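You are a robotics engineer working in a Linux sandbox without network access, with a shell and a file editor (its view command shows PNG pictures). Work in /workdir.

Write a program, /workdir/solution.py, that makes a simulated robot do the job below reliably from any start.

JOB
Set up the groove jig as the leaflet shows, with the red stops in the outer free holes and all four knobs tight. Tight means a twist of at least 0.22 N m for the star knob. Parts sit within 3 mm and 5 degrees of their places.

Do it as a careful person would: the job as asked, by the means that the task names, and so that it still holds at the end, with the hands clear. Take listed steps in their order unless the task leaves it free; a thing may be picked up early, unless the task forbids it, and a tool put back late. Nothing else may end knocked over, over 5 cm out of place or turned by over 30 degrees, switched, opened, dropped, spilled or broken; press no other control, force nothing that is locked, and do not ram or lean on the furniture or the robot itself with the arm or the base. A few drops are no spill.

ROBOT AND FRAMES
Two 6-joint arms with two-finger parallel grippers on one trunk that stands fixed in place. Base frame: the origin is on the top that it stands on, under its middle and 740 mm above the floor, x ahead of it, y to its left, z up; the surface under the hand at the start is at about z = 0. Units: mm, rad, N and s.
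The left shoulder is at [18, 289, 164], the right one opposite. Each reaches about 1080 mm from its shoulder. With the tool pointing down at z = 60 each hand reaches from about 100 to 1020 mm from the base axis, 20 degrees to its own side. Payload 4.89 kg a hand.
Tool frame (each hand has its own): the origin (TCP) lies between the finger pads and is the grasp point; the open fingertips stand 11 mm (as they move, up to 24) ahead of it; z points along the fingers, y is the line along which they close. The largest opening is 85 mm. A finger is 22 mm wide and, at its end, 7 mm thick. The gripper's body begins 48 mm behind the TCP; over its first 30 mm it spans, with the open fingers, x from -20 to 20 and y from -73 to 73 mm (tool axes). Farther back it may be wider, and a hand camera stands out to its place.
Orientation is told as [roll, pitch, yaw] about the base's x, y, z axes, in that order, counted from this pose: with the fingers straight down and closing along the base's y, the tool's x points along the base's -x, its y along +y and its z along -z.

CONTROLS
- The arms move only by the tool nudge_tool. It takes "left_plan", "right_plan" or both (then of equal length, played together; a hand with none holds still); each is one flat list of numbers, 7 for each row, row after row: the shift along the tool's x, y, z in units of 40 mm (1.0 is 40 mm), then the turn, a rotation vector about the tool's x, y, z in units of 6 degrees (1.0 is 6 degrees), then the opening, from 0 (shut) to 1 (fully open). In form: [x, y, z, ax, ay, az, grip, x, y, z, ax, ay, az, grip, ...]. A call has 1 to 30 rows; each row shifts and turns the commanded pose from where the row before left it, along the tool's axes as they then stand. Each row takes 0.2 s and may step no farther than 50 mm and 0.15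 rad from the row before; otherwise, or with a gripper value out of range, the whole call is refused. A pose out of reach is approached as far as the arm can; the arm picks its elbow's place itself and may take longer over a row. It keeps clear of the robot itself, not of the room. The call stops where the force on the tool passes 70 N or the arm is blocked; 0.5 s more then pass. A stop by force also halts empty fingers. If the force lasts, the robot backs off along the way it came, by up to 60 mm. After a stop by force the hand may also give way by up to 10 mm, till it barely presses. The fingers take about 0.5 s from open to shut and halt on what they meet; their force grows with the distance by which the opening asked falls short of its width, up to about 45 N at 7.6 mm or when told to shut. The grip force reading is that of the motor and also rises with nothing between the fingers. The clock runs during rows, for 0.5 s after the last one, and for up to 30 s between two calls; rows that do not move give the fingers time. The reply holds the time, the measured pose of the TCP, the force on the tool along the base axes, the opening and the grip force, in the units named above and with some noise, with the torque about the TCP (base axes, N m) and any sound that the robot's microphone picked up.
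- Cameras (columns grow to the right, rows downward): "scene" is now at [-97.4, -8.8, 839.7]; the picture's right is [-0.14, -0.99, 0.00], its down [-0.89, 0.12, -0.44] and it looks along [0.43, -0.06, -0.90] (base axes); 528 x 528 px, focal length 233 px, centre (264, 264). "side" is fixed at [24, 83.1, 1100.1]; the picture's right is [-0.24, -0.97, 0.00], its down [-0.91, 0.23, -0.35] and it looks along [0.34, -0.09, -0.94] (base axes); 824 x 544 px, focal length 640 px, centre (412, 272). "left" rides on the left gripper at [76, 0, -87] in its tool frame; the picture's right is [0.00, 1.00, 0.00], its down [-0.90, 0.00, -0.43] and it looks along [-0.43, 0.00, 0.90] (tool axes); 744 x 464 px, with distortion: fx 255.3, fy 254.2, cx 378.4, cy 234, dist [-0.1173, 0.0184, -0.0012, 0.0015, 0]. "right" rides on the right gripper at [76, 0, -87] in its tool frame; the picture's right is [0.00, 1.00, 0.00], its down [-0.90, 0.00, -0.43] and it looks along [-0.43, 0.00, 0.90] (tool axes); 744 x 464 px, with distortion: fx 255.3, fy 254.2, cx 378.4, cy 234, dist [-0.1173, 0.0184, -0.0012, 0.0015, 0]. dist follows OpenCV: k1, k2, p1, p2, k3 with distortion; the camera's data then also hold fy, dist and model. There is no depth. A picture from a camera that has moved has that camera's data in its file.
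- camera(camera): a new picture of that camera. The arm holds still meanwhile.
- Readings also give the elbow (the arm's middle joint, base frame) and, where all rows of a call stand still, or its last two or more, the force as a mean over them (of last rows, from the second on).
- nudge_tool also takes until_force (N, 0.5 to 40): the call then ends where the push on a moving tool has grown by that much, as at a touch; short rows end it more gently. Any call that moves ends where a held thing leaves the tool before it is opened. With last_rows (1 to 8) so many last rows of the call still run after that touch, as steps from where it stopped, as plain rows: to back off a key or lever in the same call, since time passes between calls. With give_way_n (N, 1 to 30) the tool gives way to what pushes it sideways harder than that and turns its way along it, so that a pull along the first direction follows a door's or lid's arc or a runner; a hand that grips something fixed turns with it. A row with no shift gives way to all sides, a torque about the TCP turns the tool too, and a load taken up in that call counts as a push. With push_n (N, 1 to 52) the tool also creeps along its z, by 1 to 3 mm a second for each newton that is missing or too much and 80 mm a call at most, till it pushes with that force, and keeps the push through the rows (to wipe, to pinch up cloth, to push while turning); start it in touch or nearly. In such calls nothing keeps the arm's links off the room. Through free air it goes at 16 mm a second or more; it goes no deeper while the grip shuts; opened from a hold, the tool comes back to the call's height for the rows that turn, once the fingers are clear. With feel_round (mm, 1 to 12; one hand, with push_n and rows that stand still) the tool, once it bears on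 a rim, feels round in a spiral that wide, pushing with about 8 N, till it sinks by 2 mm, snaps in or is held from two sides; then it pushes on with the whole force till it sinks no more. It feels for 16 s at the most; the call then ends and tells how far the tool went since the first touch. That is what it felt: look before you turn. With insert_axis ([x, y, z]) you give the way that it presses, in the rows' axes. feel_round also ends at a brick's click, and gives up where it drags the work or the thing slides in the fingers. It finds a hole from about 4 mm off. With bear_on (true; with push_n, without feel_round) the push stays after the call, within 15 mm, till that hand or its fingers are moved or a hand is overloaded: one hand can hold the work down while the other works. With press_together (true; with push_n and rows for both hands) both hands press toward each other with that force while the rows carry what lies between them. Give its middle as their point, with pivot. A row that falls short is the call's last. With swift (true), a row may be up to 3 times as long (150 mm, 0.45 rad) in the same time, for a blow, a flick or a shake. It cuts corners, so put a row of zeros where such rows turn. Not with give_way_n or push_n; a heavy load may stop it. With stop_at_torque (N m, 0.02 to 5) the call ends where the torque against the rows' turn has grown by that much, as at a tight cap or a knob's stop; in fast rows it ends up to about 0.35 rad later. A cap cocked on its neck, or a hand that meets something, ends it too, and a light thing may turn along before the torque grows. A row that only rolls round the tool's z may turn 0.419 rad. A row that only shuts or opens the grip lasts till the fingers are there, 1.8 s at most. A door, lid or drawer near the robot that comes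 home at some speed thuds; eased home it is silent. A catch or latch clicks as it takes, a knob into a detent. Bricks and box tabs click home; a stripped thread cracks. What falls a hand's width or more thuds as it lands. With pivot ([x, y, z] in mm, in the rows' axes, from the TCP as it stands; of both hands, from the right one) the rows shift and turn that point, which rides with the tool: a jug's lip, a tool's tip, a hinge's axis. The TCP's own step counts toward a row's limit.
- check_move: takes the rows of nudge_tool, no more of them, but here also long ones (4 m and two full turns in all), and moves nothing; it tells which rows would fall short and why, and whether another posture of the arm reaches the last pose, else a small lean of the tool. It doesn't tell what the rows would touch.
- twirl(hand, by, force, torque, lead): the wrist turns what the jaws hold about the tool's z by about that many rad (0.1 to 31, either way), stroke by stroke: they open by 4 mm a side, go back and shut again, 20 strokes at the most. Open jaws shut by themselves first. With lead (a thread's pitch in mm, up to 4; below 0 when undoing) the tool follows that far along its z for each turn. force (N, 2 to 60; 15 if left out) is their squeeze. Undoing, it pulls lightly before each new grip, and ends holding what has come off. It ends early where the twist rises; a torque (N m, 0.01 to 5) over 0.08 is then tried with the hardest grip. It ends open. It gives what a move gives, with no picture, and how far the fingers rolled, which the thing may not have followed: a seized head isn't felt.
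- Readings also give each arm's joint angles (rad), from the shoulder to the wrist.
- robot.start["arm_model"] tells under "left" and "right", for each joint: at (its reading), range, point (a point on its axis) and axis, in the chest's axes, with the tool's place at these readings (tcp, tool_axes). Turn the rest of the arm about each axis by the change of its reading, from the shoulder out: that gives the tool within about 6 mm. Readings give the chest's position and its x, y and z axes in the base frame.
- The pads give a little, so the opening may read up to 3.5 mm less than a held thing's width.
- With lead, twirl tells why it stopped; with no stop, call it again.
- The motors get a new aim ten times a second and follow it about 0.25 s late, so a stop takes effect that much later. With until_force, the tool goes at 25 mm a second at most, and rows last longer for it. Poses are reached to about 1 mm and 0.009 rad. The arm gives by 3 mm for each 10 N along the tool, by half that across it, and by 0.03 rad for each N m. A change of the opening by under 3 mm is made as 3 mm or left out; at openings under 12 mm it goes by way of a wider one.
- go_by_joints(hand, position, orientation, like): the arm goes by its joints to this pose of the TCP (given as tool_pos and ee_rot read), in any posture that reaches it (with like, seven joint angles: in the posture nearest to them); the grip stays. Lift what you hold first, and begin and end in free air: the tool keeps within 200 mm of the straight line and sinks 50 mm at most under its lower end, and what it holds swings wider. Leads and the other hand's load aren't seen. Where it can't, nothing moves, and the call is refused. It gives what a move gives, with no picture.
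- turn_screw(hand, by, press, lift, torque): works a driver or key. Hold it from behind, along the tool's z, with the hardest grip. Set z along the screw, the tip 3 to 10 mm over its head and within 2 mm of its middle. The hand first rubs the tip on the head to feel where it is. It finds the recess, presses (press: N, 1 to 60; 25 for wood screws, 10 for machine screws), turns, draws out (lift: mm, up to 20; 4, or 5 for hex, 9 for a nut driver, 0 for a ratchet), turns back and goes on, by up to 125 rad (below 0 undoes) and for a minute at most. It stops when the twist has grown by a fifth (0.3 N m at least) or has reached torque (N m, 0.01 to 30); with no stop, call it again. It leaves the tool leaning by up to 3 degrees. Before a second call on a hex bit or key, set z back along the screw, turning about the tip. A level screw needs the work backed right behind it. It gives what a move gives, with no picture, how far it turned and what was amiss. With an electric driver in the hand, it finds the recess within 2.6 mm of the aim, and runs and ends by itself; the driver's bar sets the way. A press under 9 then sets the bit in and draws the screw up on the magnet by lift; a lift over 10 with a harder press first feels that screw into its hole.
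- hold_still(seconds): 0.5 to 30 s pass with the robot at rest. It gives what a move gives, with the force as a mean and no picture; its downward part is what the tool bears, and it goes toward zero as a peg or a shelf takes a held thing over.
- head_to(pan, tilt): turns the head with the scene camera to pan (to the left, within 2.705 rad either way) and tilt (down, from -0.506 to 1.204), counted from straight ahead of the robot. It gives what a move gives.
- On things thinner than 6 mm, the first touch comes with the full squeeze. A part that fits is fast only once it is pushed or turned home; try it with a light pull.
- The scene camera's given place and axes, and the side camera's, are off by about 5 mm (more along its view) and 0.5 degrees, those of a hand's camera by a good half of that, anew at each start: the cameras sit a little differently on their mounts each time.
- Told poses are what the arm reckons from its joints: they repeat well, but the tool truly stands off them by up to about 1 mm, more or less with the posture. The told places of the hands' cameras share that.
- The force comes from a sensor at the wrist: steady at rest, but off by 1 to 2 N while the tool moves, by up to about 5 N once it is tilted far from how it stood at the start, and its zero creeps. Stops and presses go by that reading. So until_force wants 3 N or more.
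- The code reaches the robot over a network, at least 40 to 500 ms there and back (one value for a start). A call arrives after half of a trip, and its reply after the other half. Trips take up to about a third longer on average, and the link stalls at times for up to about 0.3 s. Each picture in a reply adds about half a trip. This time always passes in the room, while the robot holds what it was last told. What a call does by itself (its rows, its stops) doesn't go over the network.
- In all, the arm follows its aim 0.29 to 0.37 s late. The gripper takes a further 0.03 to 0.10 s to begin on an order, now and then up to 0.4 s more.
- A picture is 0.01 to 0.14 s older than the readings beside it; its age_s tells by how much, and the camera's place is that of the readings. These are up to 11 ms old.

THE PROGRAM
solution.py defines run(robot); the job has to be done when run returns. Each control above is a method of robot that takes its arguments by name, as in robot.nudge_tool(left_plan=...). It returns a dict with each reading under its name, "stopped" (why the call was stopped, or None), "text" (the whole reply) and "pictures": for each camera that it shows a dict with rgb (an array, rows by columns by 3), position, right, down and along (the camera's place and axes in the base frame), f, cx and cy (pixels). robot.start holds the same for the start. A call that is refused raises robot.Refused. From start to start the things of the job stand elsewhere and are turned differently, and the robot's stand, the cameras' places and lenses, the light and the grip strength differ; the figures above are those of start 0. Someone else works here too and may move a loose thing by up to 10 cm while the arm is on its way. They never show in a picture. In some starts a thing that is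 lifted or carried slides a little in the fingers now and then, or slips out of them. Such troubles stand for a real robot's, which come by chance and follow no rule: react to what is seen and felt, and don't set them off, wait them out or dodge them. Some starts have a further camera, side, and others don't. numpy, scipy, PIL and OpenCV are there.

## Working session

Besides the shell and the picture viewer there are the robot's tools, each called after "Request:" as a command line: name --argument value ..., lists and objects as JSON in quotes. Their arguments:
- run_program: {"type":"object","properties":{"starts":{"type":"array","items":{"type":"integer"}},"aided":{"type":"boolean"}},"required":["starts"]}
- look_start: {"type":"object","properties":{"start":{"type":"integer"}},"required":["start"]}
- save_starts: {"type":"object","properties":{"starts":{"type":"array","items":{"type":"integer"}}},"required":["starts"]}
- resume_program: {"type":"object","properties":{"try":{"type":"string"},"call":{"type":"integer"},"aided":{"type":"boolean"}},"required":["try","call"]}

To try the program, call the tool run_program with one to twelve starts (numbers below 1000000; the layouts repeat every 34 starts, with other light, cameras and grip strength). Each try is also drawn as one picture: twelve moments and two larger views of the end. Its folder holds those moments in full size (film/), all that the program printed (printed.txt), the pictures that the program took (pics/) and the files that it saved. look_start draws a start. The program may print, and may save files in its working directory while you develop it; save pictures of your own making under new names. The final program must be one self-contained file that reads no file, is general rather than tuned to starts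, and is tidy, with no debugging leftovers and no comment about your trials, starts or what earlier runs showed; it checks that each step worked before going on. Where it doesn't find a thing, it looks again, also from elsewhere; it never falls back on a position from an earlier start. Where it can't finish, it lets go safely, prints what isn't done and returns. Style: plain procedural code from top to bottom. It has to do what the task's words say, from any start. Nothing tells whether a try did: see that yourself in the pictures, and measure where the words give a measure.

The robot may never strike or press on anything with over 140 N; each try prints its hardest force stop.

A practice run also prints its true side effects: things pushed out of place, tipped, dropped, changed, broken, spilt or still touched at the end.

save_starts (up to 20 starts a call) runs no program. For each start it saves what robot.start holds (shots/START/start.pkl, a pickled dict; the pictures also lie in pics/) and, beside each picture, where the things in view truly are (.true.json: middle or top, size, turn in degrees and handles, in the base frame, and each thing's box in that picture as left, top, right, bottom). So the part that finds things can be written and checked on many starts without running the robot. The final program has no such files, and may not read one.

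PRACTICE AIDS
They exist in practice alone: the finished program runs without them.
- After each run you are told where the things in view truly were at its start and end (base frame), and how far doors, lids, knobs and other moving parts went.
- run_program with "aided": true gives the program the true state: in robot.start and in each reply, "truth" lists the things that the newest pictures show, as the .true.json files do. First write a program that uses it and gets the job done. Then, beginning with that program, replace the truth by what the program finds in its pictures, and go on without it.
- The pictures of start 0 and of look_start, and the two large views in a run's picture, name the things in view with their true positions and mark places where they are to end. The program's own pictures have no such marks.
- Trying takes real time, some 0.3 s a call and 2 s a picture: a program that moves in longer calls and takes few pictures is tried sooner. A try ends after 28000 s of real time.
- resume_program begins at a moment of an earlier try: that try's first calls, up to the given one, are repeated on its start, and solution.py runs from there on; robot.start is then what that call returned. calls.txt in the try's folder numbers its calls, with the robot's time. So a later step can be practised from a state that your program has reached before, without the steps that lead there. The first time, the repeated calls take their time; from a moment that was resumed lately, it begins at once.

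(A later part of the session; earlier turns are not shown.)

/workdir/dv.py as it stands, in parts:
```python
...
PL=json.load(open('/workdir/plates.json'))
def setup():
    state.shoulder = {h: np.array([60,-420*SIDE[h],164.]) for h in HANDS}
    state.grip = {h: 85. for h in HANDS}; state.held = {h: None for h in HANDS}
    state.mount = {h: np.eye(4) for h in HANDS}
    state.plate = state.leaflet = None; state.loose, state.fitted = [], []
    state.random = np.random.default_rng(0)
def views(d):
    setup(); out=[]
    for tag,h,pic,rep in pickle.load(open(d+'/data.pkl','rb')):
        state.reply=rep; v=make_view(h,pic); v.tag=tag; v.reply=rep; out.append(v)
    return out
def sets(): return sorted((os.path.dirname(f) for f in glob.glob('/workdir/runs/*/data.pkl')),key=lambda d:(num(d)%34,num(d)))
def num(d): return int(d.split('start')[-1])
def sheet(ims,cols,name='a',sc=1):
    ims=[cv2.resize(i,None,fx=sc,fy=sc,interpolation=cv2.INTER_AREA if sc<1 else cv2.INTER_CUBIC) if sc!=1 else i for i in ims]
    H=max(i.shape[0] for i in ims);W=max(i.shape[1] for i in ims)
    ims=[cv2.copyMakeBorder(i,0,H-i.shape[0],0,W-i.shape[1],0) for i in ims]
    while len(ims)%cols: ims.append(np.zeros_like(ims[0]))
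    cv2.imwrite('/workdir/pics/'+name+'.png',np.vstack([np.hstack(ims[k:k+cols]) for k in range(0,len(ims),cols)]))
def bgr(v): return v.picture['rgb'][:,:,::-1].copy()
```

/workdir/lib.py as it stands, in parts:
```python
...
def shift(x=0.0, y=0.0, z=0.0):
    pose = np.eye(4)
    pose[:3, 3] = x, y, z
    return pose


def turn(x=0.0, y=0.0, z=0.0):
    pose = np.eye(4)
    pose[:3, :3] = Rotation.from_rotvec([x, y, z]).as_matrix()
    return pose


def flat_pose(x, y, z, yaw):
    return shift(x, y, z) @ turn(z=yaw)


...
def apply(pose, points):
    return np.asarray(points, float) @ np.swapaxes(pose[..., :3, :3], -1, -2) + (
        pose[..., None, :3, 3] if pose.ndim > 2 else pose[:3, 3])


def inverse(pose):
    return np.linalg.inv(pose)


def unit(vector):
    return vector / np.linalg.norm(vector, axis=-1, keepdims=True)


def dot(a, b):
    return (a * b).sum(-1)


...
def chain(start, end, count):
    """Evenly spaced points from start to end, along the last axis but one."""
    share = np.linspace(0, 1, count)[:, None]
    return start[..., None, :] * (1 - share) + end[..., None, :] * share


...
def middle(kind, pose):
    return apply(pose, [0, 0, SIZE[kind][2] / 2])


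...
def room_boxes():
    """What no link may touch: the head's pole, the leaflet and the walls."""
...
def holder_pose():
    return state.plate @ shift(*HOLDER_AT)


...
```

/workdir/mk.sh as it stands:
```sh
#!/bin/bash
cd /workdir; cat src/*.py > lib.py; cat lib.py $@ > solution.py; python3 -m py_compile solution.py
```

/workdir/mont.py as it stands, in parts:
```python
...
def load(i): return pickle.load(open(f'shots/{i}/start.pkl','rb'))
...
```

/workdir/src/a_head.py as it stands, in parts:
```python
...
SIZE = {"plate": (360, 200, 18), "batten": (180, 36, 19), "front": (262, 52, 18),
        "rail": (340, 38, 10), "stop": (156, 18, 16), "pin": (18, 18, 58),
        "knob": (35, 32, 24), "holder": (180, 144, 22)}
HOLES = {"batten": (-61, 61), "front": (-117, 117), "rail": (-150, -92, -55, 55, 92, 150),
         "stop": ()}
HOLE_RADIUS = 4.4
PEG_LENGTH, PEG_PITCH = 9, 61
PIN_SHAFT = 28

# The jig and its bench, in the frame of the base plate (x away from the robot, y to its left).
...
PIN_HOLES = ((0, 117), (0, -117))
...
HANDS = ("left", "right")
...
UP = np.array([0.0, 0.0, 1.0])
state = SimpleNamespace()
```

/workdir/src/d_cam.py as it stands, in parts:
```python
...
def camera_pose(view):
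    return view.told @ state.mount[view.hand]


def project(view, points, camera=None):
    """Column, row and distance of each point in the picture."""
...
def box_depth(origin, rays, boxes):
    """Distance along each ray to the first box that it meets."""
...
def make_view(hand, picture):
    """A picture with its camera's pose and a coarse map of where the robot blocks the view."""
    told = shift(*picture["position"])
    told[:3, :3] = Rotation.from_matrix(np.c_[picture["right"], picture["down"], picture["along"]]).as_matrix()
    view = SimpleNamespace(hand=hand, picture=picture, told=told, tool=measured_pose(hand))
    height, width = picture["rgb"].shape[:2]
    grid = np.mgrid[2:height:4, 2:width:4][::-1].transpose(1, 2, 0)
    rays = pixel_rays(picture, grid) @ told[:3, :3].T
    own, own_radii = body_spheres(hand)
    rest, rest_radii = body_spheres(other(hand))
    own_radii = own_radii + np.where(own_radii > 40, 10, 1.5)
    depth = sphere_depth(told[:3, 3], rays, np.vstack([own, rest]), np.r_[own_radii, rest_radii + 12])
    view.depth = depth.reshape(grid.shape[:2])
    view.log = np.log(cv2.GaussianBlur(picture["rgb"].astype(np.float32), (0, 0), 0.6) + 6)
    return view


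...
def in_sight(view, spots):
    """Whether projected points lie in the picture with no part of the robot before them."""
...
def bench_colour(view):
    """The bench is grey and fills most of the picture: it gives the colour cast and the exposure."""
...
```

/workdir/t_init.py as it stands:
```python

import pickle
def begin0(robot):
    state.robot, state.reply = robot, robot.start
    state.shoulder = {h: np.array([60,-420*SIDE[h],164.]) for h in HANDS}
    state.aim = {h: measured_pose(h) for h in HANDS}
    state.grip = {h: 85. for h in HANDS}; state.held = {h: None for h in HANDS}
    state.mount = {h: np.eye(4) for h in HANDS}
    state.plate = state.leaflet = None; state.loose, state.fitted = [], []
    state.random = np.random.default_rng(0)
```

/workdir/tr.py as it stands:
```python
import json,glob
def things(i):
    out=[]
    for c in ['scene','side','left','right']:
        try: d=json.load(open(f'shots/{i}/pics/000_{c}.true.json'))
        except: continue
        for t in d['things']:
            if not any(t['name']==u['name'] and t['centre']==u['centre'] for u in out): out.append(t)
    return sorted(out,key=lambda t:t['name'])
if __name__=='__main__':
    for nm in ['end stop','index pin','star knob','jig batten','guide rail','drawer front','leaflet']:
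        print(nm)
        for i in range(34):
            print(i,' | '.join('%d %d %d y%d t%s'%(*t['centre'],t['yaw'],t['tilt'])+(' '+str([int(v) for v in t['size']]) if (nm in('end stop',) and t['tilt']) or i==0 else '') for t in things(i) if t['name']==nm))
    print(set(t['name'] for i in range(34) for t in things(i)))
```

View /workdir/pics/a.png

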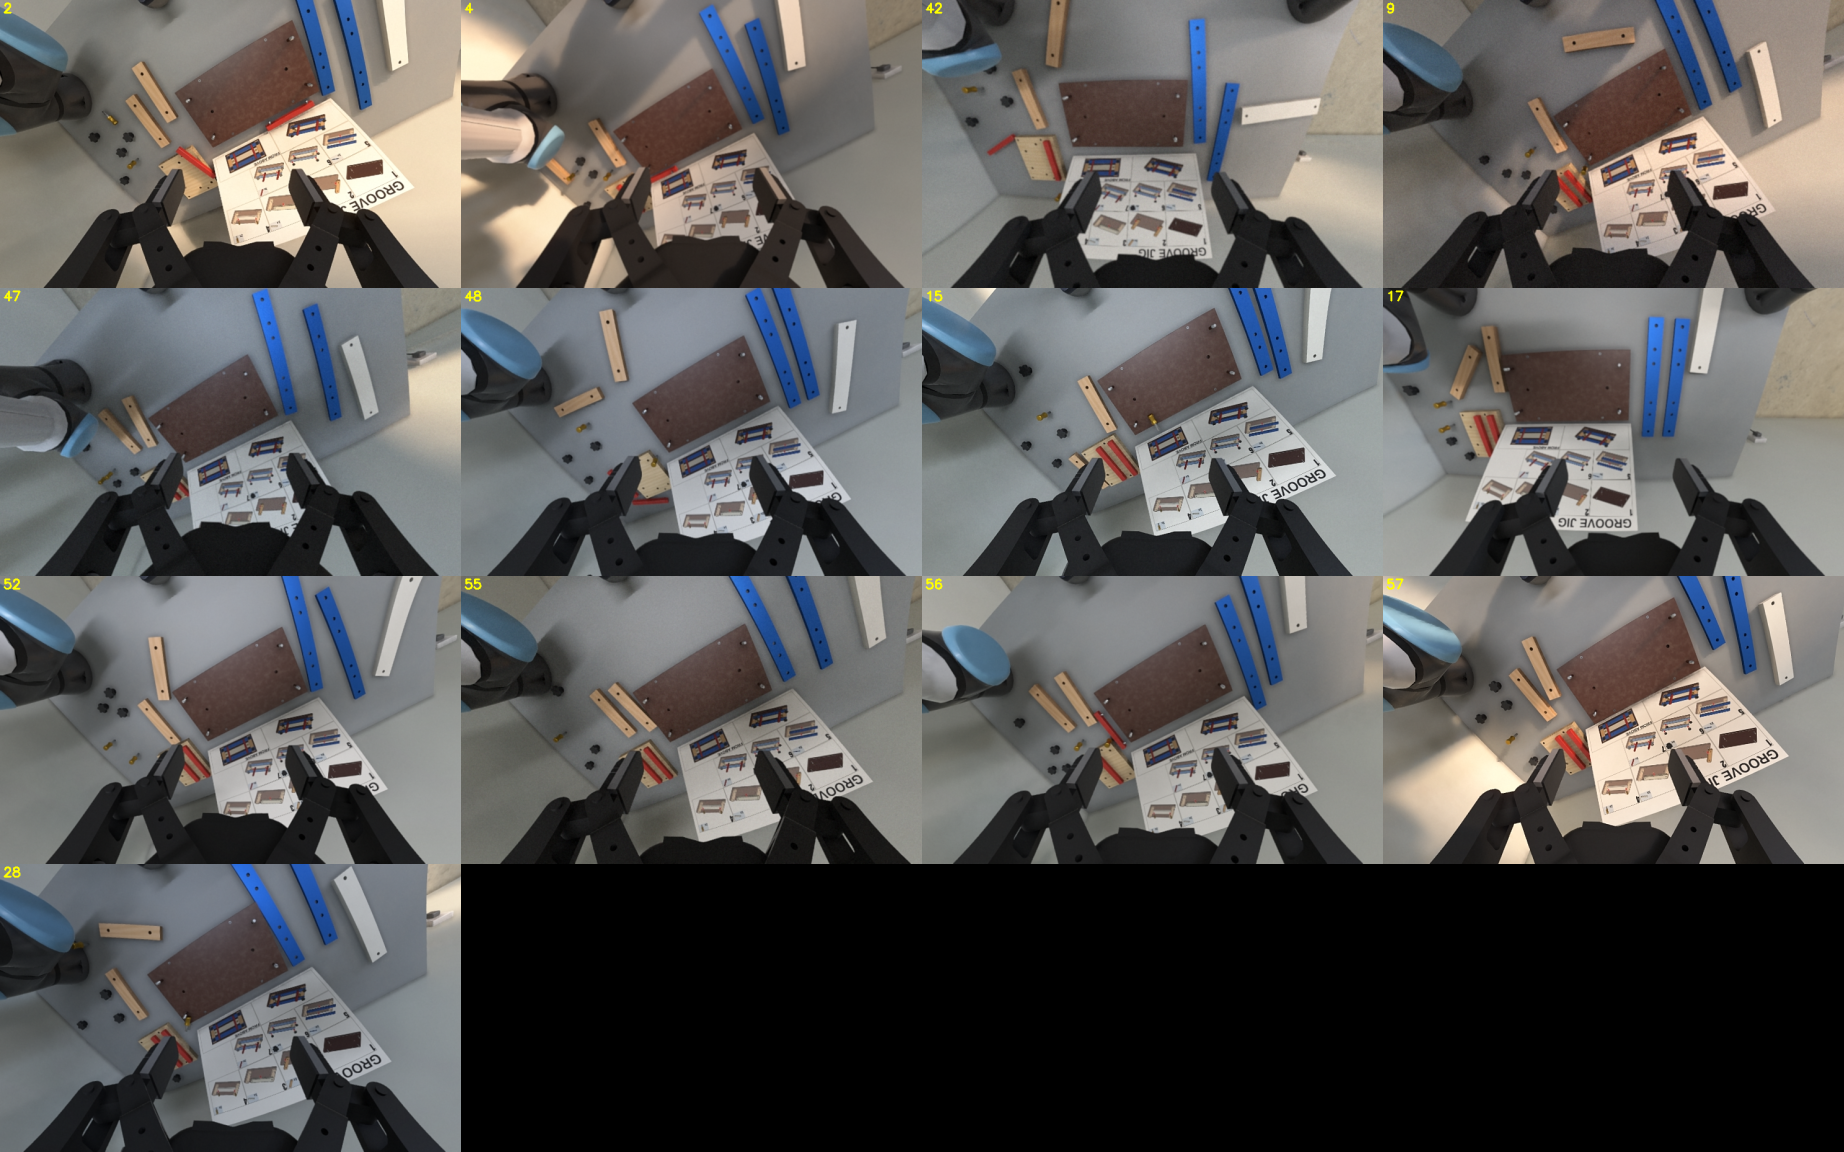

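```bash
cd /workdir && python3 - <<'E'
from dv import *
d=[d for d in sets() if num(d)==9][0]
V=views(d); print([(v.tag,v.hand) for v in V])
sheet([bgr(V[i]) for i in (1,2,5,7,15,16)],2,'a',1.2)
E
```

```text
[('first', 'left'), ('cal', 'left'), ('cal', 'left'), ('cal', 'left'), ('cal', 'left'), ('cal', 'left'), ('cal', 'left'), ('survey', 'left'), ('survey', 'left'), ('cal', 'right'), ('cal', 'right'), ('cal', 'right'), ('cal', 'right'), ('cal', 'right'), ('cal', 'right'), ('survey', 'right'), ('survey', 'right'), ('survey', 'right'), ('survey', 'right'), ('survey', 'right')]
```

View /workdir/pics/a.png

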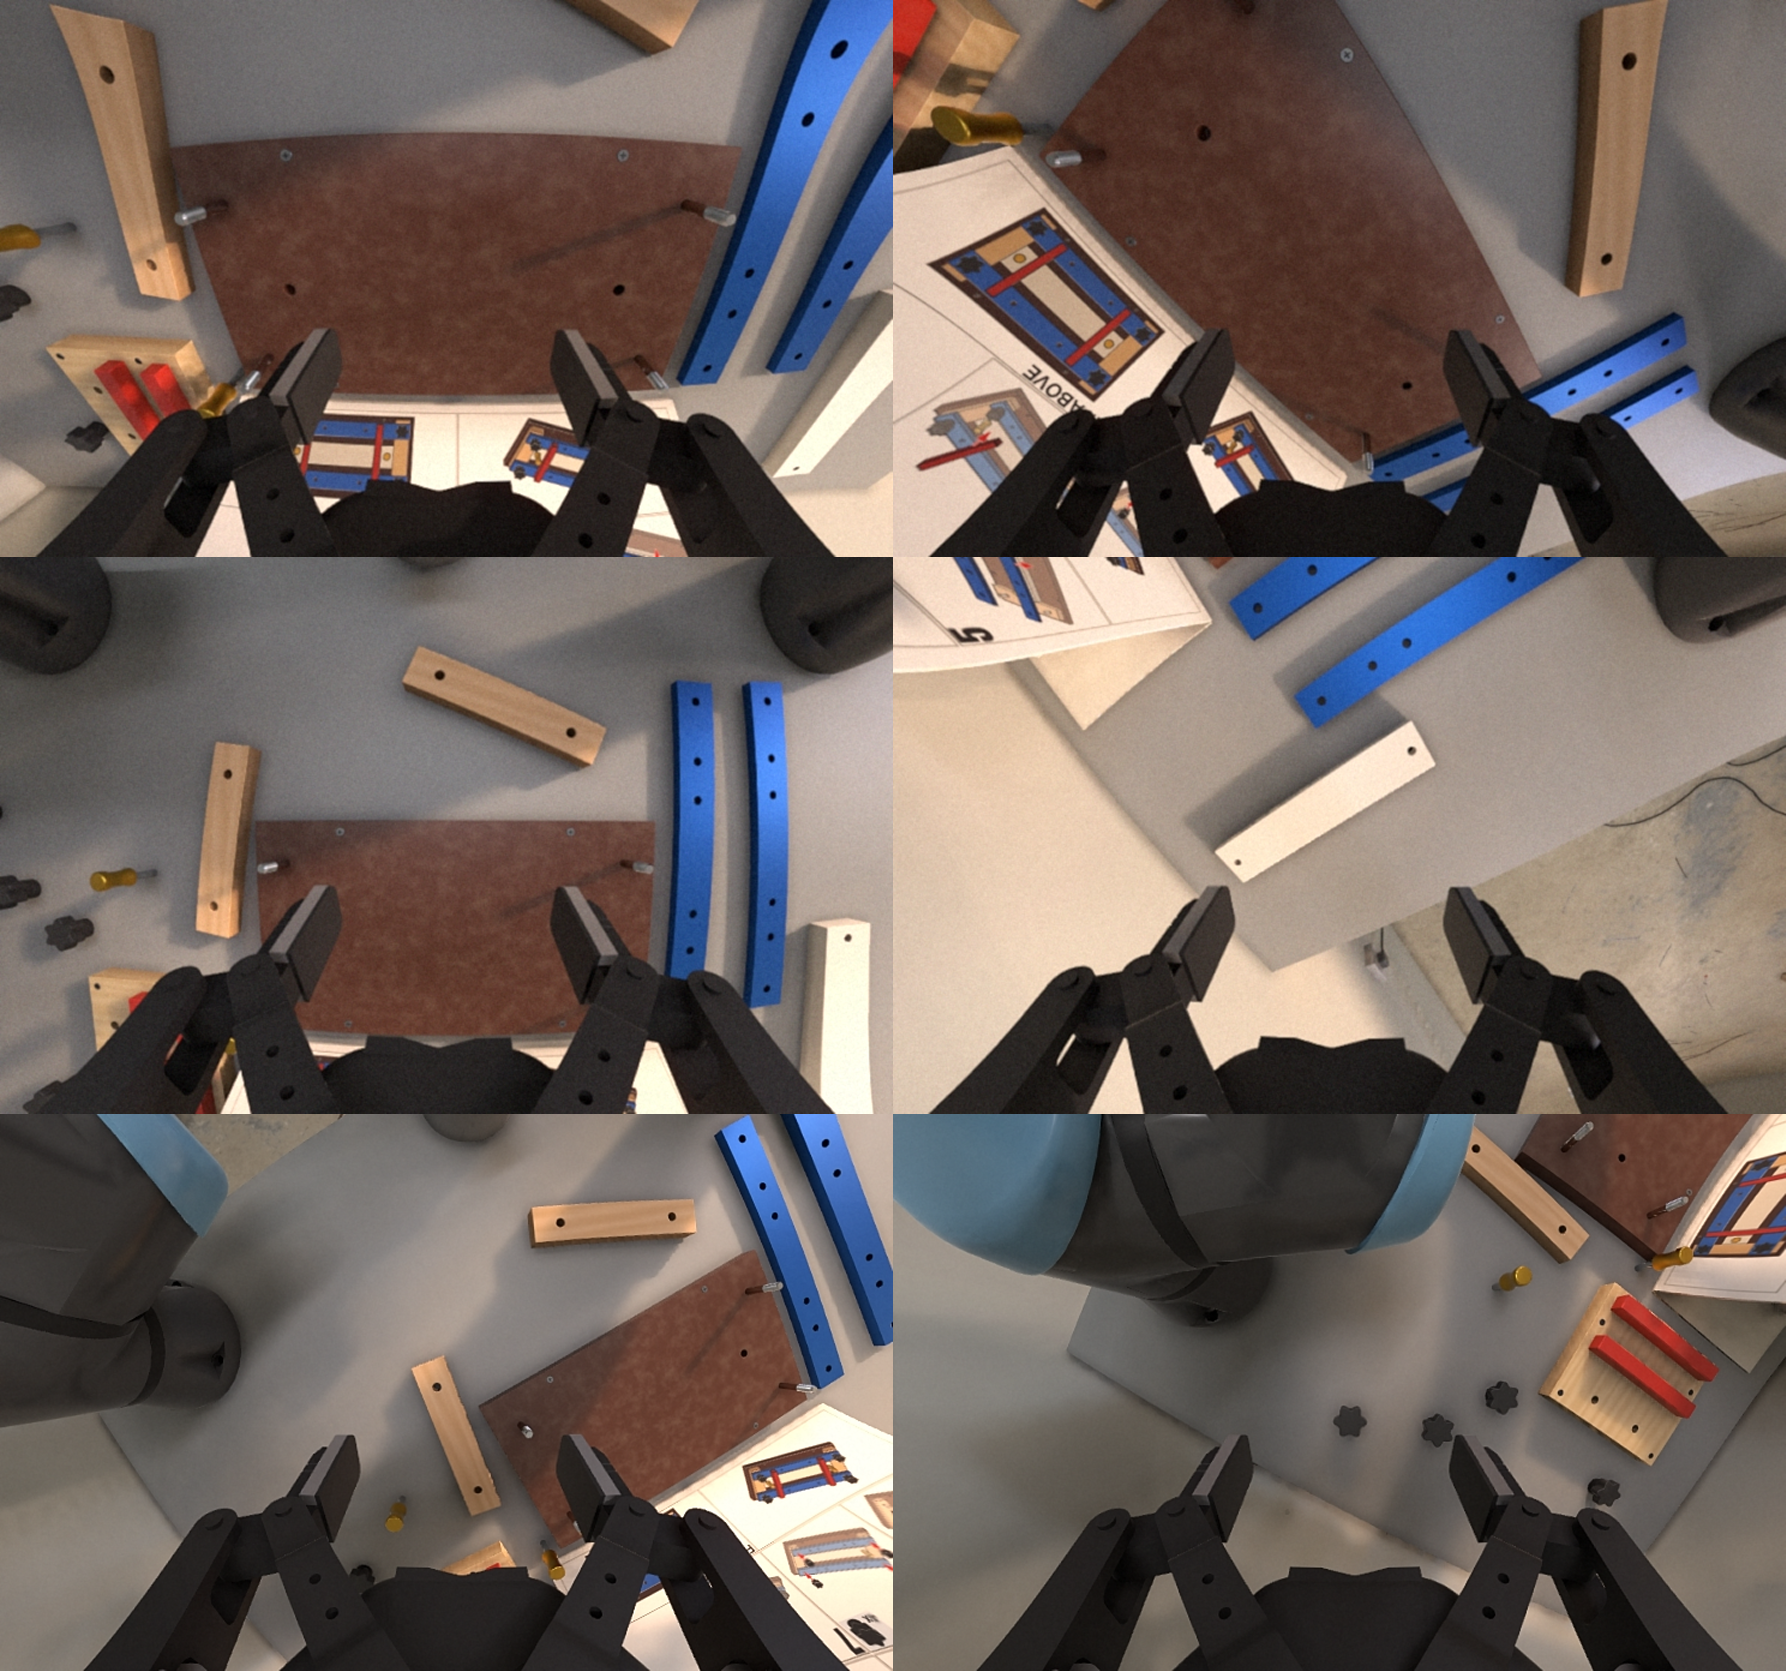

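```bash
cd /workdir
cat > src/e_fit.py <<'E'


# ---------------------------------------------------------------- fitting shapes to pictures

def circle(radius, count, lobes=0.0):
    angle = np.arange(count) * 2 * np.pi / count
    return (radius + lobes * np.cos(6 * angle))[:, None] * np.c_[np.cos(angle), np.sin(angle)]


def rectangle(length, width):
    corners = np.array([(1, -1), (1, 1), (-1, 1), (-1, -1), (1, -1)]) * (length / 2, width / 2)
    return np.vstack([chain(a, b, int(max(np.linalg.norm(b - a) / 9, 6)) + 1)[:-1]
                      for a, b in zip(corners, corners[1:])])


def solid(outline, levels, centre=(0, 0)):
    """A closed mesh: the outline at each (scale, height), with a cap at both ends."""
    levels = [(0, levels[0][1]), *levels, (0, levels[-1][1])]
    return np.array([np.c_[outline * scale + centre, np.full(len(outline), float(z))] for scale, z in levels])


def make_shape(meshes, rings=()):
    """The edges and faces of the meshes. A ring (x, y, z, radius, up) is a round mark on a face."""
    edges, faces = [], []
    for mesh in meshes:
        beside = np.roll(mesh, -1, 1)
        normal = unit(np.cross(beside[1:] - mesh[:-1], mesh[1:] - beside[:-1]))
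        faces.append(np.stack([(mesh[1:] + mesh[:-1] + beside[1:] + beside[:-1]) / 4, normal], -2).reshape(-1, 2, 3))
        for start, end, one, two in ((mesh[1:-1], beside[1:-1], normal[:-1], normal[1:]),
                                     (mesh[1:-2], mesh[2:-1], normal[1:-1], np.roll(normal, 1, 1)[1:-1])):
            edges.append(np.stack([(start + end) / 2, unit(end - start), one, two], -2)[dot(one, two) < 0.9999])
    for x, y, z, radius, up in rings:
        out = np.c_[circle(1, 16), np.zeros(16)]
        edges.append(np.stack([(x, y, z) + radius * out, np.cross(UP, out), up * UP + 0 * out, up * UP + 0 * out], 1))
    edges, faces = np.concatenate(edges), np.concatenate(faces)
    return SimpleNamespace(meshes=meshes, points=edges[:, 0], tangents=edges[:, 1], normals=edges[:, 2:],
                           faces=faces[:, 0], face_normals=faces[:, 1])


def make_shapes():
    def block(length, width, height):
        return solid(rectangle(length, width), [(1, 0), (1, height / 2), (1, height)])

    def holes(kind):
        return [(x, 0, z, HOLE_RADIUS, up) for x in HOLES[kind] for z, up in ((0, -1), (SIZE[kind][2], 1))]

    shapes = {kind: make_shape([block(*SIZE[kind])], holes(kind)) for kind in ("batten", "front", "rail")}
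    length, width, height = SIZE["plate"]
    shapes["plate"] = make_shape([block(width, length, height)], [(x, y, height, HOLE_RADIUS, 1) for x, y in PIN_HOLES])
    shapes["stop"] = make_shape([block(*SIZE["stop"])] + [
        solid(circle(3.5, 12), [(1, -PEG_LENGTH), (1, -5), (1, -0.5)], (x, 0)) for x in (-PEG_PITCH, PEG_PITCH)])
    shapes["pin"] = make_shape([solid(circle(1, 24), PIN_PROFILE)])
    shapes["knob"] = make_shape([solid(circle(14.8, 48, 2.5), [(1, KNOB_HUB), (1, 24)]),
                                 solid(circle(12, 24), [(1, 0), (1, KNOB_HUB / 2), (1, KNOB_HUB)])])
    return shapes


def inside(mesh, points):
    centre, heights = mesh[0, 0, :2], mesh[1:-1, 0, 2]
    rims = mesh[1:-1, :, :2] - centre
    offsets = points[..., :2] - centre
    radius = np.interp(np.arctan2(offsets[..., 1], offsets[..., 0]), np.arctan2(rims[0, :, 1], rims[0, :, 0]),
                       np.linalg.norm(rims[0], axis=1), period=2 * np.pi)
    scale = np.interp(points[..., 2], heights, np.linalg.norm(rims[:, 0], axis=1) / np.linalg.norm(rims[0, 0]), 0, 0)
    return np.linalg.norm(offsets, axis=-1) < radius * scale - 0.3


def unhidden(view, kind, pose, points, screens):
    """Which points of a part neither the part itself, the robot nor the screening boxes hide."""
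    eye = camera_pose(view)[:3, 3]
    world = apply(pose, points)
    spots = project(view, world)
    seen = in_sight(view, spots) & (box_depth(eye, unit(world - eye), screens) > spots[:, 2] - 3)
    if kind in ("pin", "knob", "stop"):
        way = points[:, None] + np.arange(2, 40, 3)[:, None] * unit(apply(inverse(pose), eye) - points)[:, None]
        for mesh in state.shapes[kind].meshes:
            seen &= ~inside(mesh, way).any(1)
    return seen


def seen_edges(view, kind, pose, screens):
    """The part's edge points that the picture should show, and the edges' directions there."""
    shape = state.shapes[kind]
    facing = dot(shape.normals, unit(apply(inverse(pose), camera_pose(view)[:3, 3]) - shape.points)[:, None])
    most, least, bend = facing.max(1), facing.min(1), dot(shape.normals[:, 0], shape.normals[:, 1])
    outline = (least <= 0) & (most > np.where(bend < 0.3, 0.2, 0))
    crease = (least > 0.2) & ((bend < 0.3) | (bend > 0.9999)) & ((bend > 0.3) | (kind not in ("plate", "knob", "pin")))
    chosen = np.flatnonzero(outline | crease)
    chosen = chosen[unhidden(view, kind, pose, shape.points[chosen], screens)]
    return shape.points[chosen], shape.tangents[chosen]


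def sample(image, spots):
    spots = spots.astype(np.float32)
    return cv2.remap(image, spots[..., 0], spots[..., 1], cv2.INTER_LINEAR, borderMode=cv2.BORDER_REPLICATE)


def find_edges(view, pose, points, tangents, reach):
    """For each point the nearest clear edge in the picture: its pixel, its normal and its strength."""
    spots = project(view, apply(pose, points))[:, :2]
    along = unit(project(view, apply(pose, points + 0.5 * tangents))[:, :2] - spots + 1e-9)
    across = along[:, ::-1] * (1, -1)
    steps = np.arange(-reach - 2, reach + 2.1, 0.5)
    profile = np.mean([sample(view.smooth, (spots + side * along)[:, None] + steps[:, None] * across[:, None])
                       for side in (-1, 0, 1)], 0)
    change = profile[:, 4:] - profile[:, :-4]
    slope = np.linalg.norm(change, axis=2)
    contrast = np.linalg.norm(change / (profile[:, 4:] + profile[:, :-4] + 30), axis=2) * 2
    steps = steps[2:-2]
    peak = (slope[:, 1:-1] >= slope[:, 2:]) & (slope[:, 1:-1] > slope[:, :-2])
    merit = peak * np.sqrt(np.minimum(contrast[:, 1:-1], 0.6)) * np.exp(-0.7 * (steps[1:-1] / reach) ** 2)
    rows, best = np.arange(len(points)), merit.argmax(1) + 1
    before, at, after = (slope[rows, best + k] for k in (-1, 0, 1))
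    offset = steps[best] + np.clip(0.25 * (after - before) / np.maximum(2 * at - before - after, 1e-6), -0.5, 0.5)
    strength = np.clip((contrast[rows, best] - 0.06) / 0.14, 0, 1) * peak.any(1)
    return spots + offset[:, None] * across, across, strength


def nudged(pose, change):
    return pose @ shift(*change[:3]) @ turn(*change[3:6])


def fit_edges(views, kind, place, spread, reaches, screens=()):
    """Find the values for which place(values, view), the part's pose, lays its edges on the pictures'.

    spread tells how far each value is likely to be from zero. Returns the values, the share of
    the expected edge points that were found, and their number.
    """
    spread = np.array(spread, float)
    values, share, count = np.zeros(len(spread)), 0.0, 0
    for reach in reaches:
        matches = []
        for view in views:
            pose = place(values, view)
            points, tangents = seen_edges(view, kind, pose, screens)
            if len(points) > 3:
                matches.append((view, points, *find_edges(view, pose, points, tangents, reach)))
        if not matches:
            return values, 0.0, 0
        strength = np.concatenate([match[4] for match in matches])

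        def misses(trial):
            return np.concatenate([dot(project(view, apply(place(trial, view), points))[:, :2] - found, across)
                                   for view, points, found, across, _ in matches])

        miss = misses(values)
        slopes = np.array([misses(values + 0.01 * step) - miss for step in np.diag(spread)]).T / 0.01
        step = np.zeros(len(spread))
        for tolerance in np.geomspace(reach, max(reach / 6, 0.5), 6):
            weighted = slopes.T * (strength / (1 + ((miss + slopes @ step) / tolerance) ** 2) ** 2 / 4)
            step = -np.linalg.solve(weighted @ slopes + np.eye(len(spread)), weighted @ miss + values / spread)
        values = values + step * spread
        found = strength * (np.abs(miss + slopes @ step) < 1.0)
        share, count = found.mean(), int(found.sum())
    return values, share, count
E
python3 - <<'E'
import re
p='/workdir/src/a_head.py'; s=open(p).read()
s=s.replace("PIN_SHAFT = 28\n","PIN_SHAFT, KNOB_HUB = 28, 12\nPIN_PROFILE = ((3, 0), (4, 1), (4, 9), (4, 18), (4, 27.9), (9, 28), (9, 32), (7.6, 37), (7, 43), (7.4, 49), (8.3, 54), (8.3, 58))\n")
open(p,'w').write(s)
p='/workdir/src/d_cam.py'; s=open(p).read()
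s=s.replace("""    view.log = np.log(cv2.GaussianBlur(picture["rgb"].astype(np.float32), (0, 0), 0.6) + 6)
""","""    view.smooth = cv2.GaussianBlur(picture["rgb"].astype(np.float32), (0, 0), 0.6)
    view.log = np.log(view.smooth + 6)
""")
open(p,'w').write(s)
p='/workdir/dv.py'; s=open(p).read()
s=s.replace("    state.random = np","    state.shapes=make_shapes()\n    state.random = np")
s+='''
def draw(v,kind,pose,im=None,sc=1,col=(0,255,0),screens=()):
    if im is None: im=cv2.resize(bgr(v),None,fx=sc,fy=sc,interpolation=cv2.INTER_CUBIC)
    p,t=seen_edges(v,kind,pose,screens)
    for u,w,_ in project(v,apply(pose,p)):
        cv2.circle(im,(int(((u+.5)*sc-.5)*16),int(((w+.5)*sc-.5)*16)),16,col,-1,cv2.LINE_AA,4)
    return im
def crop(v,kind,pose,sc=3,half=60,draw_it=True):
    im=draw(v,kind,pose,sc=sc) if draw_it else cv2.resize(bgr(v),None,fx=sc,fy=sc,interpolation=cv2.INTER_CUBIC)
    u,w,_=project(v,middle(kind,pose))
    return cv2.getRectSubPix(im,(2*half*sc,2*half*sc),(float(np.clip(u,0,743))*sc,float(np.clip(w,0,463))*sc))
'''
open(p,'w').write(s)
E
./mk.sh t_init.py t_collect.py
cat > c1.py <<'E'
from dv import *
import time
for d in sets():
    V=views(d); P=shift(*PL[str(num(d)%34)]); t0=time.time(); out=[]
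    for h in HANDS:
        vs=[v for v in V if v.hand==h and v.tag=='cal']
        def place(x,v): return v.told@inverse(nudged(np.eye(4),x))@inverse(v.told)@P@flat_pose(x[6],x[7],0,x[8])
        x,sh,n=fit_edges(vs,'plate',place,[3,3,3,.01,.01,.01,5,5,.02],(12,10,6,4,2.5,2.5))
        state.mount[h]=nudged(np.eye(4),x); Q=P@flat_pose(x[6],x[7],0,x[8])
        per=[fit_edges([v],'plate',lambda y,v:nudged(Q,y),[2,2,2,1e-5,1e-5,.01],(3,2.5,2.5)) for v in vs]
        r=np.array([p[0] for p in per])
        print(num(d),h[0],np.round(x[:3],1),np.round(x[3:6]*1e3),'plate',np.round(x[6:8],2),round(x[8]*1e3,1),'sh %.2f'%sh,n,'perview sd',np.round(r[:,:3].std(0),2),round(r[:,5].std()*1e3,1))
    print(round(time.time()-t0,1))
E
python3 c1.py
```

```text
2 l [ 0.7 -0.1 -4. ] [-4. -1.  1.] plate [0.14 3.88] -0.2 sh 0.95 700 perview sd [0.15 0.25 0.1 ] 0.3
2 r [0.3 1.6 1.4] [-1. -1. -3.] plate [-0.04  4.09] 0.7 sh 0.93 685 perview sd [0.05 0.17 0.16] 0.7
0.2
4 l [-2.6  1.3 -8.6] [-1. -7. -4.] plate [0.01 5.02] 3.0 sh 0.92 674 perview sd [0.34 0.11 0.17] 0.8
4 r [-2.4  0.8  1.4] [ 1. -5. -2.] plate [0.73 4.73] 2.1 sh 0.96 716 perview sd [0.06 0.1  0.14] 0.3
0.2
42 l [ 2.1 -1.4  2.9] [-6.  1. -2.] plate [-0.06  4.45] 2.8 sh 0.93 671 perview sd [0.27 0.11 0.16] 0.5
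42 r [ 1.2  1.1 -6. ] [-3. -0. -0.] plate [-0.18  4.82] 2.8 sh 0.96 690 perview sd [0.16 0.09 0.12] 0.6
0.2
9 l [4.6 0.4 0.7] [ 2.  4. -3.] plate [0.11 4.57] 1.9 sh 0.91 672 perview sd [0.15 0.07 0.21] 0.8
9 r [-2.   1.9 -7.7] [-5.  0. -2.] plate [0.08 4.76] 1.5 sh 0.94 667 perview sd [0.12 0.11 0.17] 0.7
0.2
47 l [ 1.5  2.5 -5.4] [-8.  5.  0.] plate [-0.06  4.31] 1.5 sh 0.95 692 perview sd [0.11 0.1  0.18] 0.5
47 r [-1.1  3.3  5.1] [ 0. -0. -4.] plate [-0.25  4.64] 1.3 sh 0.98 708 perview sd [0.05 0.16 0.19] 0.3
0.2
48 l [1.5 1.7 0.1] [-1.  4. -1.] plate [-0.06  4.27] 0.3 sh 0.96 738 perview sd [0.21 0.08 0.12] 0.4
48 r [ 3.7  1.8 -3. ] [2. 1. 2.] plate [0.06 4.01] 1.4 sh 0.97 688 perview sd [0.2  0.09 0.08] 0.3
0.2
15 l [ 2.3 -0.9 -4.5] [-5. -3. -1.] plate [-0.17  3.95] 1.4 sh 0.94 696 perview sd [0.11 0.06 0.05] 0.2
15 r [-0.9 -0.1 -4.5] [-6.  2. -1.] plate [0.39 4.28] 1.3 sh 0.96 689 perview sd [0.11 0.02 0.17] 0.2
0.2
17 l [-0.3 -0.7 -3.5] [0. 3. 4.] plate [-0.22  4.49] 1.8 sh 0.89 650 perview sd [0.25 0.11 0.08] 0.5
17 r [ 1.2 -0.2 -1.6] [-8. -3.  1.] plate [1.49 1.6 ] 3.7 sh 0.44 314 perview sd [0.8  0.74 0.58] 2.2
0.2
52 l [ 1.2  0.  -8.9] [-1.  3. -7.] plate [-0.29  4.  ] 0.0 sh 0.91 639 perview sd [0.24 0.1  0.06] 0.3
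52 r [ 1.   1.7 -4.9] [ 1. -4.  1.] plate [-0.28  4.04] 0.7 sh 0.96 680 perview sd [0.11 0.07 0.14] 0.4
0.2
55 l [-0.8 -2.9  4.7] [-3.  1.  1.] plate [-0.64  3.37] -0.4 sh 0.95 714 perview sd [0.08 0.1  0.1 ] 0.4
55 r [ 1.4  0.9 -1.7] [-3.  3.  5.] plate [-0.14  4.17] 1.5 sh 0.96 678 perview sd [0.12 0.12 0.09] 0.5
0.2
56 l [ 2.1 -0.9  1.7] [ 2. -4.  2.] plate [0.48 3.97] 1.2 sh 0.96 697 perview sd [0.15 0.16 0.19] 0.4
56 r [ 1.   0.5 -4.6] [ 6.  2. -2.] plate [0.34 4.14] 0.1 sh 0.95 677 perview sd [0.14 0.15 0.21] 0.3
0.2
57 l [ 1.5 -3.4 -5.9] [-2.  6. -3.] plate [0.07 2.97] -0.4 sh 0.95 705 perview sd [0.2  0.08 0.16] 0.8
57 r [0.2 2.9 0.5] [ 0.  1. -1.] plate [0.05 4.18] 2.8 sh 0.94 713 perview sd [0.24 0.13 0.19] 0.9
0.2
28 l [ 2.8 -1.   4.8] [-4. -3.  1.] plate [-0.44  4.42] 1.5 sh 0.96 713 perview sd [0.07 0.15 0.09] 0.3
28 r [-0.8 -2.6 -5.7] [-5.  1.  2.] plate [-0.71  3.76] 1.0 sh 0.94 667 perview sd [0.36 0.26 0.11] 0.2
0.2
```

```bash
cd /workdir && python3 - <<'E'
import json
PL=json.load(open('plates.json'))
json.dump({k:[v[0],v[1]+4] for k,v in PL.items()},open('plates.json','w'))
E
cat >> dv.py <<'E'
import tr
KN={'end stop':'stop','index pin':'pin','star knob':'knob','jig batten':'batten','guide rail':'rail','drawer front':'front'}
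def truth(n):
    os.chdir('/workdir'); out=[]
    for t in tr.things(n%34):
        if t['name'] in KN:
            k=KN[t['name']]; out.append((k,np.array(t['centre']),t))
    return out
def calibrated(d):
    V=views(d); P=shift(*PL[str(num(d)%34)]); state.plate=P
    lf=[t for t in tr.things(num(d)%34) if t['name']=='leaflet'][0]
    state.leaflet=flat_pose(*lf['centre'][:2],0,np.radians(lf['yaw']+90))
    for h in HANDS:
        vs=[v for v in V if v.hand==h and v.tag=='cal']
        def place(x,v): return v.told@inverse(nudged(np.eye(4),x))@inverse(v.told)@P@flat_pose(x[6],x[7],0,x[8])
        x,sh,n=fit_edges(vs,'plate',place,[3,3,5,.01,.01,.01,1,1,.002],(12,10,6,4,2.5,2.5))
        assert sh>.8
        state.mount[h]=nudged(np.eye(4),x)
    return V
E
cat > c2.py <<'E'
from dv import *
import matplotlib; matplotlib.use('Agg'); import matplotlib.pyplot as plt
C={}
for d in sets():
    V=calibrated(d); T=truth(num(d))
    for v in V:
        base=bench_colour(v)
        def add(k,pts):
            sp=project(v,pts); eye=camera_pose(v)[:3,3]
            ok=in_sight(v,sp)&(sp[:,2]<480)&(box_depth(eye,unit(pts-eye),room_boxes())>sp[:,2])
            if ok.any(): C.setdefault(k,[]).append(sample(v.log,sp[None,ok,:2])[0]-base)
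        r=np.random.default_rng(0)
        add('plate',apply(state.plate,np.c_[r.uniform(-80,80,10),r.uniform(-100,100,10),np.full(10,18)]))
        add('holder',apply(holder_pose(),np.c_[r.uniform(-50,50,5),r.uniform(-65,-40,5),np.full(5,22)]))
        p=np.c_[r.uniform(100,650,40),r.uniform(-480,500,40),np.zeros(40)]
        far=np.array([min(np.linalg.norm(q[:2]-c[:2])-SIZE[k][0]/2 for k,c,_ in T)>25 and np.linalg.norm(q-state.plate[:3,3])>215 for q in p])
        add('bench',p[far])
        for k,c,t in T:
            if t['tilt']: continue
            top=c+[0,0,{'stop':12.5}.get(k,SIZE[k][2]/2)]
            add(k,top+np.c_[r.uniform(-3,3,(4,2)),np.zeros(4)])
            if k=='pin': add(k,top-[[0,0,10],[0,0,18]])
f,ax=plt.subplots(1,2,figsize=(18,9))
col=dict(bench='0.6',plate='brown',holder='y',batten='orange',front='c',rail='b',stop='r',pin='g',knob='k')
for k in col:
    c=np.vstack(C[k]); a,b,L=c[:,0]-c[:,1],c[:,2]-c[:,1],c[:,1]
    ax[0].plot(a,b,'.',ms=2,c=col[k]); ax[1].plot(a-b,L,'.',ms=2,c=col[k])
    print(k,len(c),*[np.round(np.percentile(q,[2,50,98]),2) for q in (L,a,b)])
for a in ax:a.grid()
plt.tight_layout();plt.savefig('pics/a.png',dpi=80)
E
python3 c2.py
```

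```text
Traceback (most recent call last):
  File "/workdir/c2.py", line 2, in <module>
    import matplotlib; matplotlib.use('Agg'); import matplotlib.pyplot as plt
    ^^^^^^^^^^^^^^^^^
ModuleNotFoundError: No module named 'matplotlib'
```

View /workdir/pics/a.png

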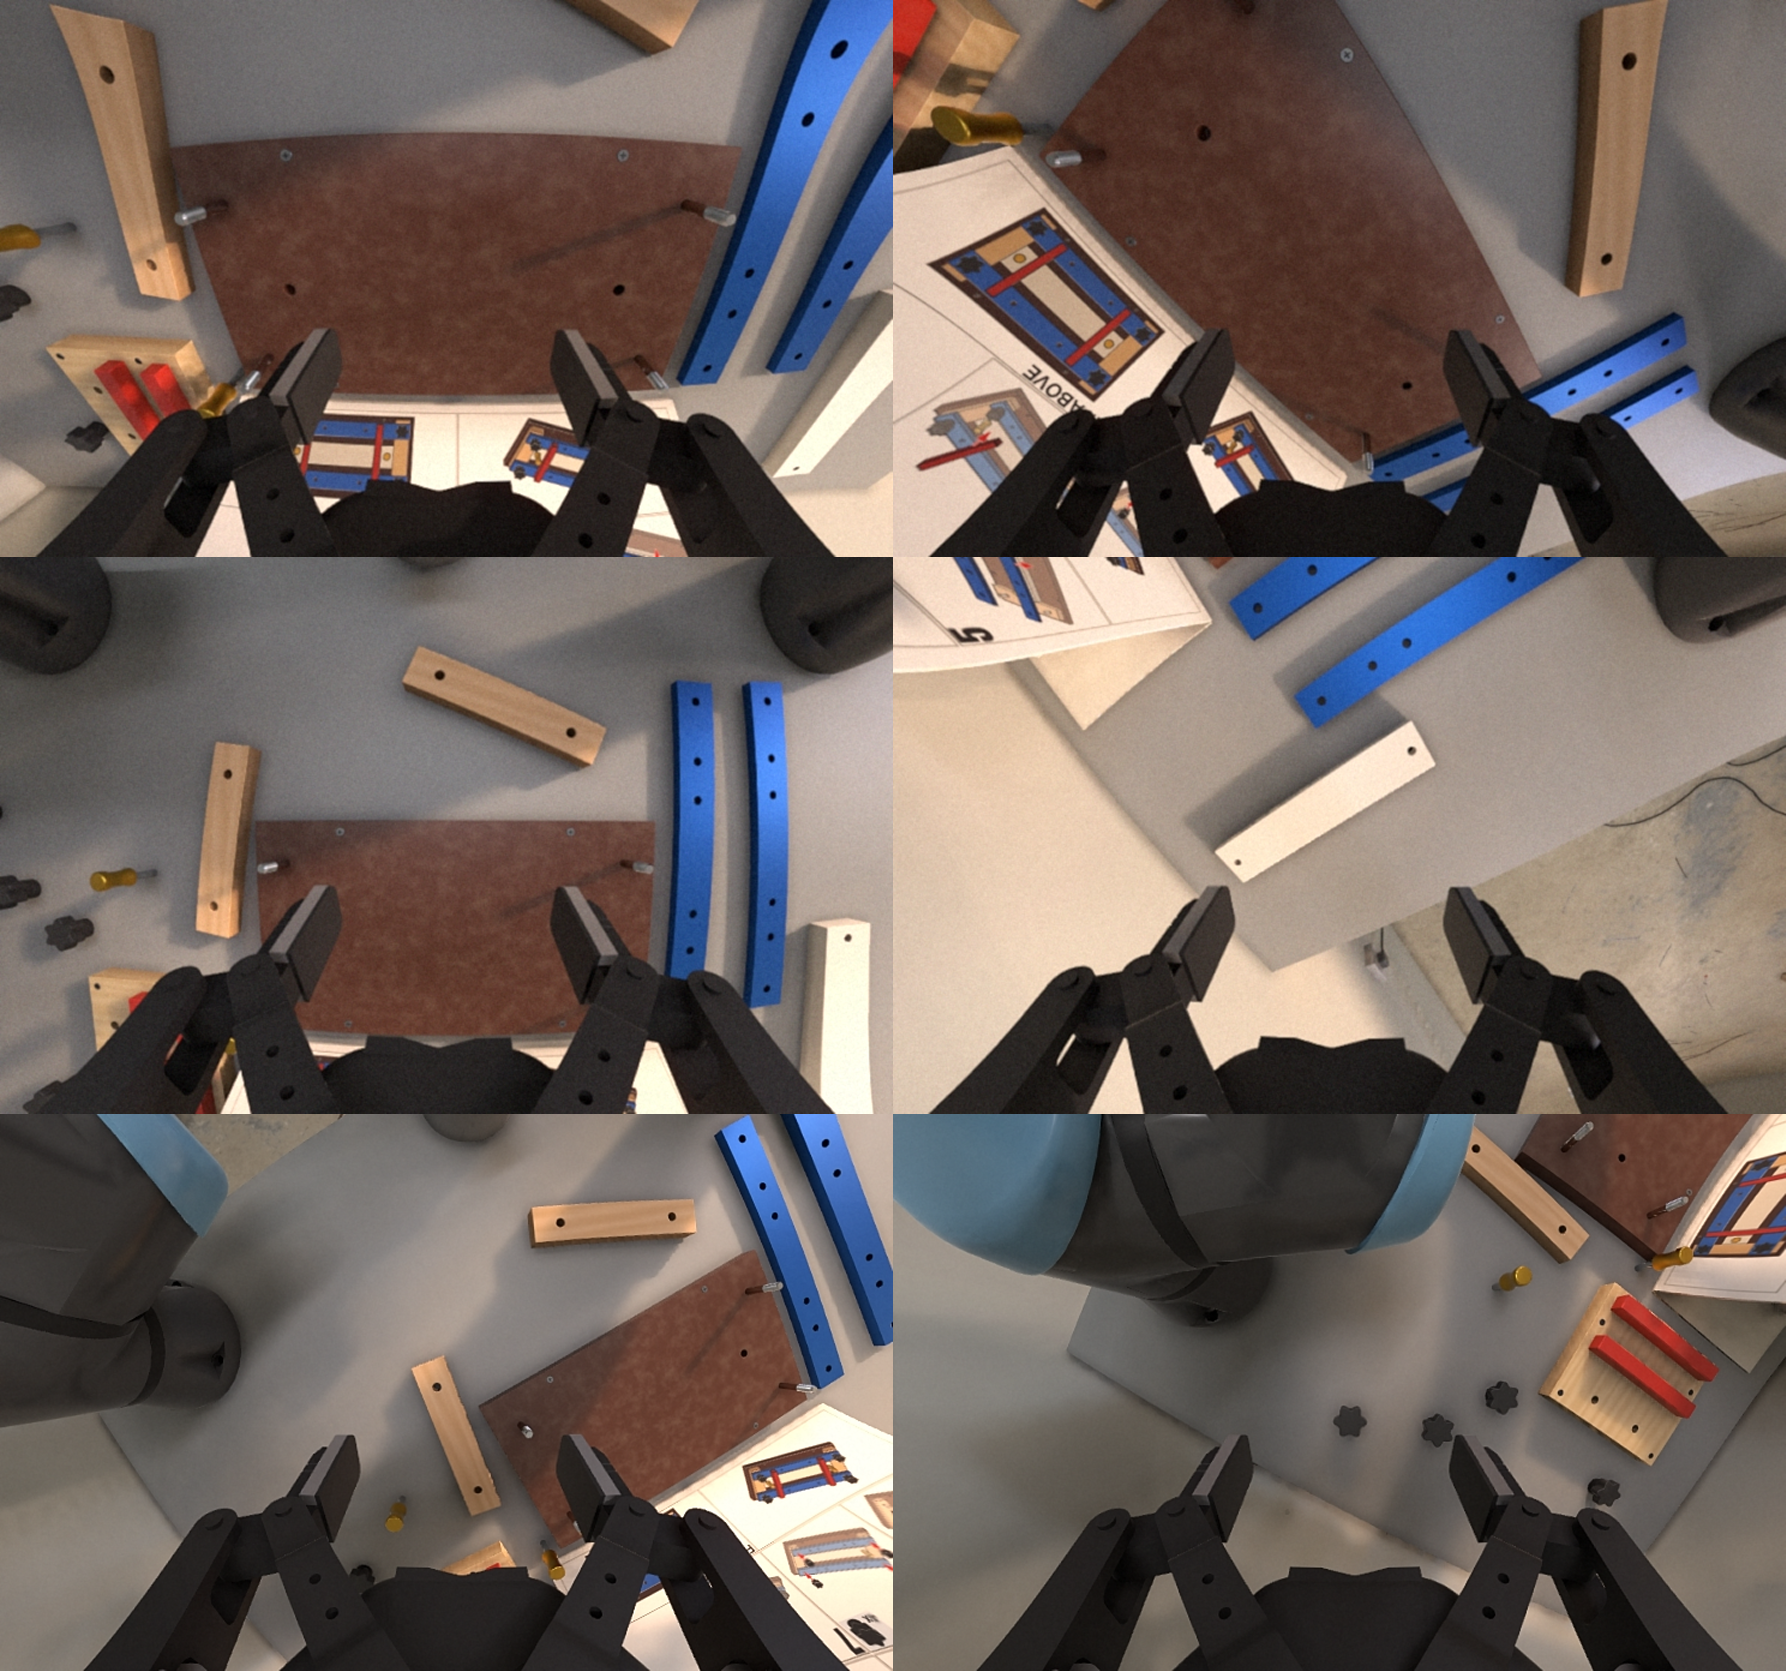

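```bash
cd /workdir && python3 - <<'E'
s=open('c2.py').read()
s=s.replace("import matplotlib; matplotlib.use('Agg'); import matplotlib.pyplot as plt\n","")
s=s[:s.index('f,ax=')]+'''
col=dict(bench=(150,150,150),plate=(40,60,130),holder=(0,220,220),batten=(0,140,255),front=(255,220,0),rail=(255,0,0),stop=(0,0,255),pin=(0,160,0),knob=(0,0,0))
im=np.full((600,1200,3),255,np.uint8)
for g in np.arange(-1.5,1.6,.5):
    for o in (0,600): cv2.line(im,(int(o+300+g*190),0),(int(o+300+g*190),600),(220,220,220))
    cv2.line(im,(0,int(300-g*190)),(1200,int(300-g*190)),(220,220,220))
for k in col:
    c=np.vstack(C[k]); a,b,L=c[:,0]-c[:,1],c[:,2]-c[:,1],c[:,1]
    for x,y in list(zip(300+a*190,300-b*190))+list(zip(900+(a-b).clip(-1.5,1.5)*190,300-L*190)): cv2.circle(im,(int(x),int(y)),1,col[k],-1)
    print(k,len(c),*[np.round(np.percentile(q,[5,50,95]),2) for q in (L,a,b)])
cv2.imwrite('pics/a.png',im)
'''
open('c2.py','w').write(s)
E
python3 c2.py
```

```text
bench 323 [-0.56 -0.08  0.17] [-0.02 -0.    0.03] [-0.05 -0.    0.03]
plate 1797 [-1.07 -0.79 -0.42] [0.18 0.27 0.4 ] [-0.19 -0.11 -0.03]
holder 532 [-0.76  0.14  0.35] [0.1  0.14 0.9 ] [-0.26 -0.21 -0.09]
batten 943 [-0.15  0.16  0.33] [0.16 0.21 0.25] [-0.31 -0.26 -0.2 ]
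front 104 [0.27 0.4  0.62] [-0.08  0.03  0.05] [-0.06 -0.04 -0.01]
rail 895 [-0.61 -0.36  0.15] [-0.84 -0.65 -0.46] [0.47 0.58 0.66]
stop 616 [-1.07 -0.75 -0.39] [0.68 0.94 1.1 ] [-0.15 -0.09  0.01]
pin 593 [-0.83 -0.16  0.41] [0.15 0.26 0.37] [-1.24 -1.02 -0.63]
knob 700 [-1.18 -0.85 -0.44] [-0.03  0.    0.06] [-0.07  0.02  0.06]
```

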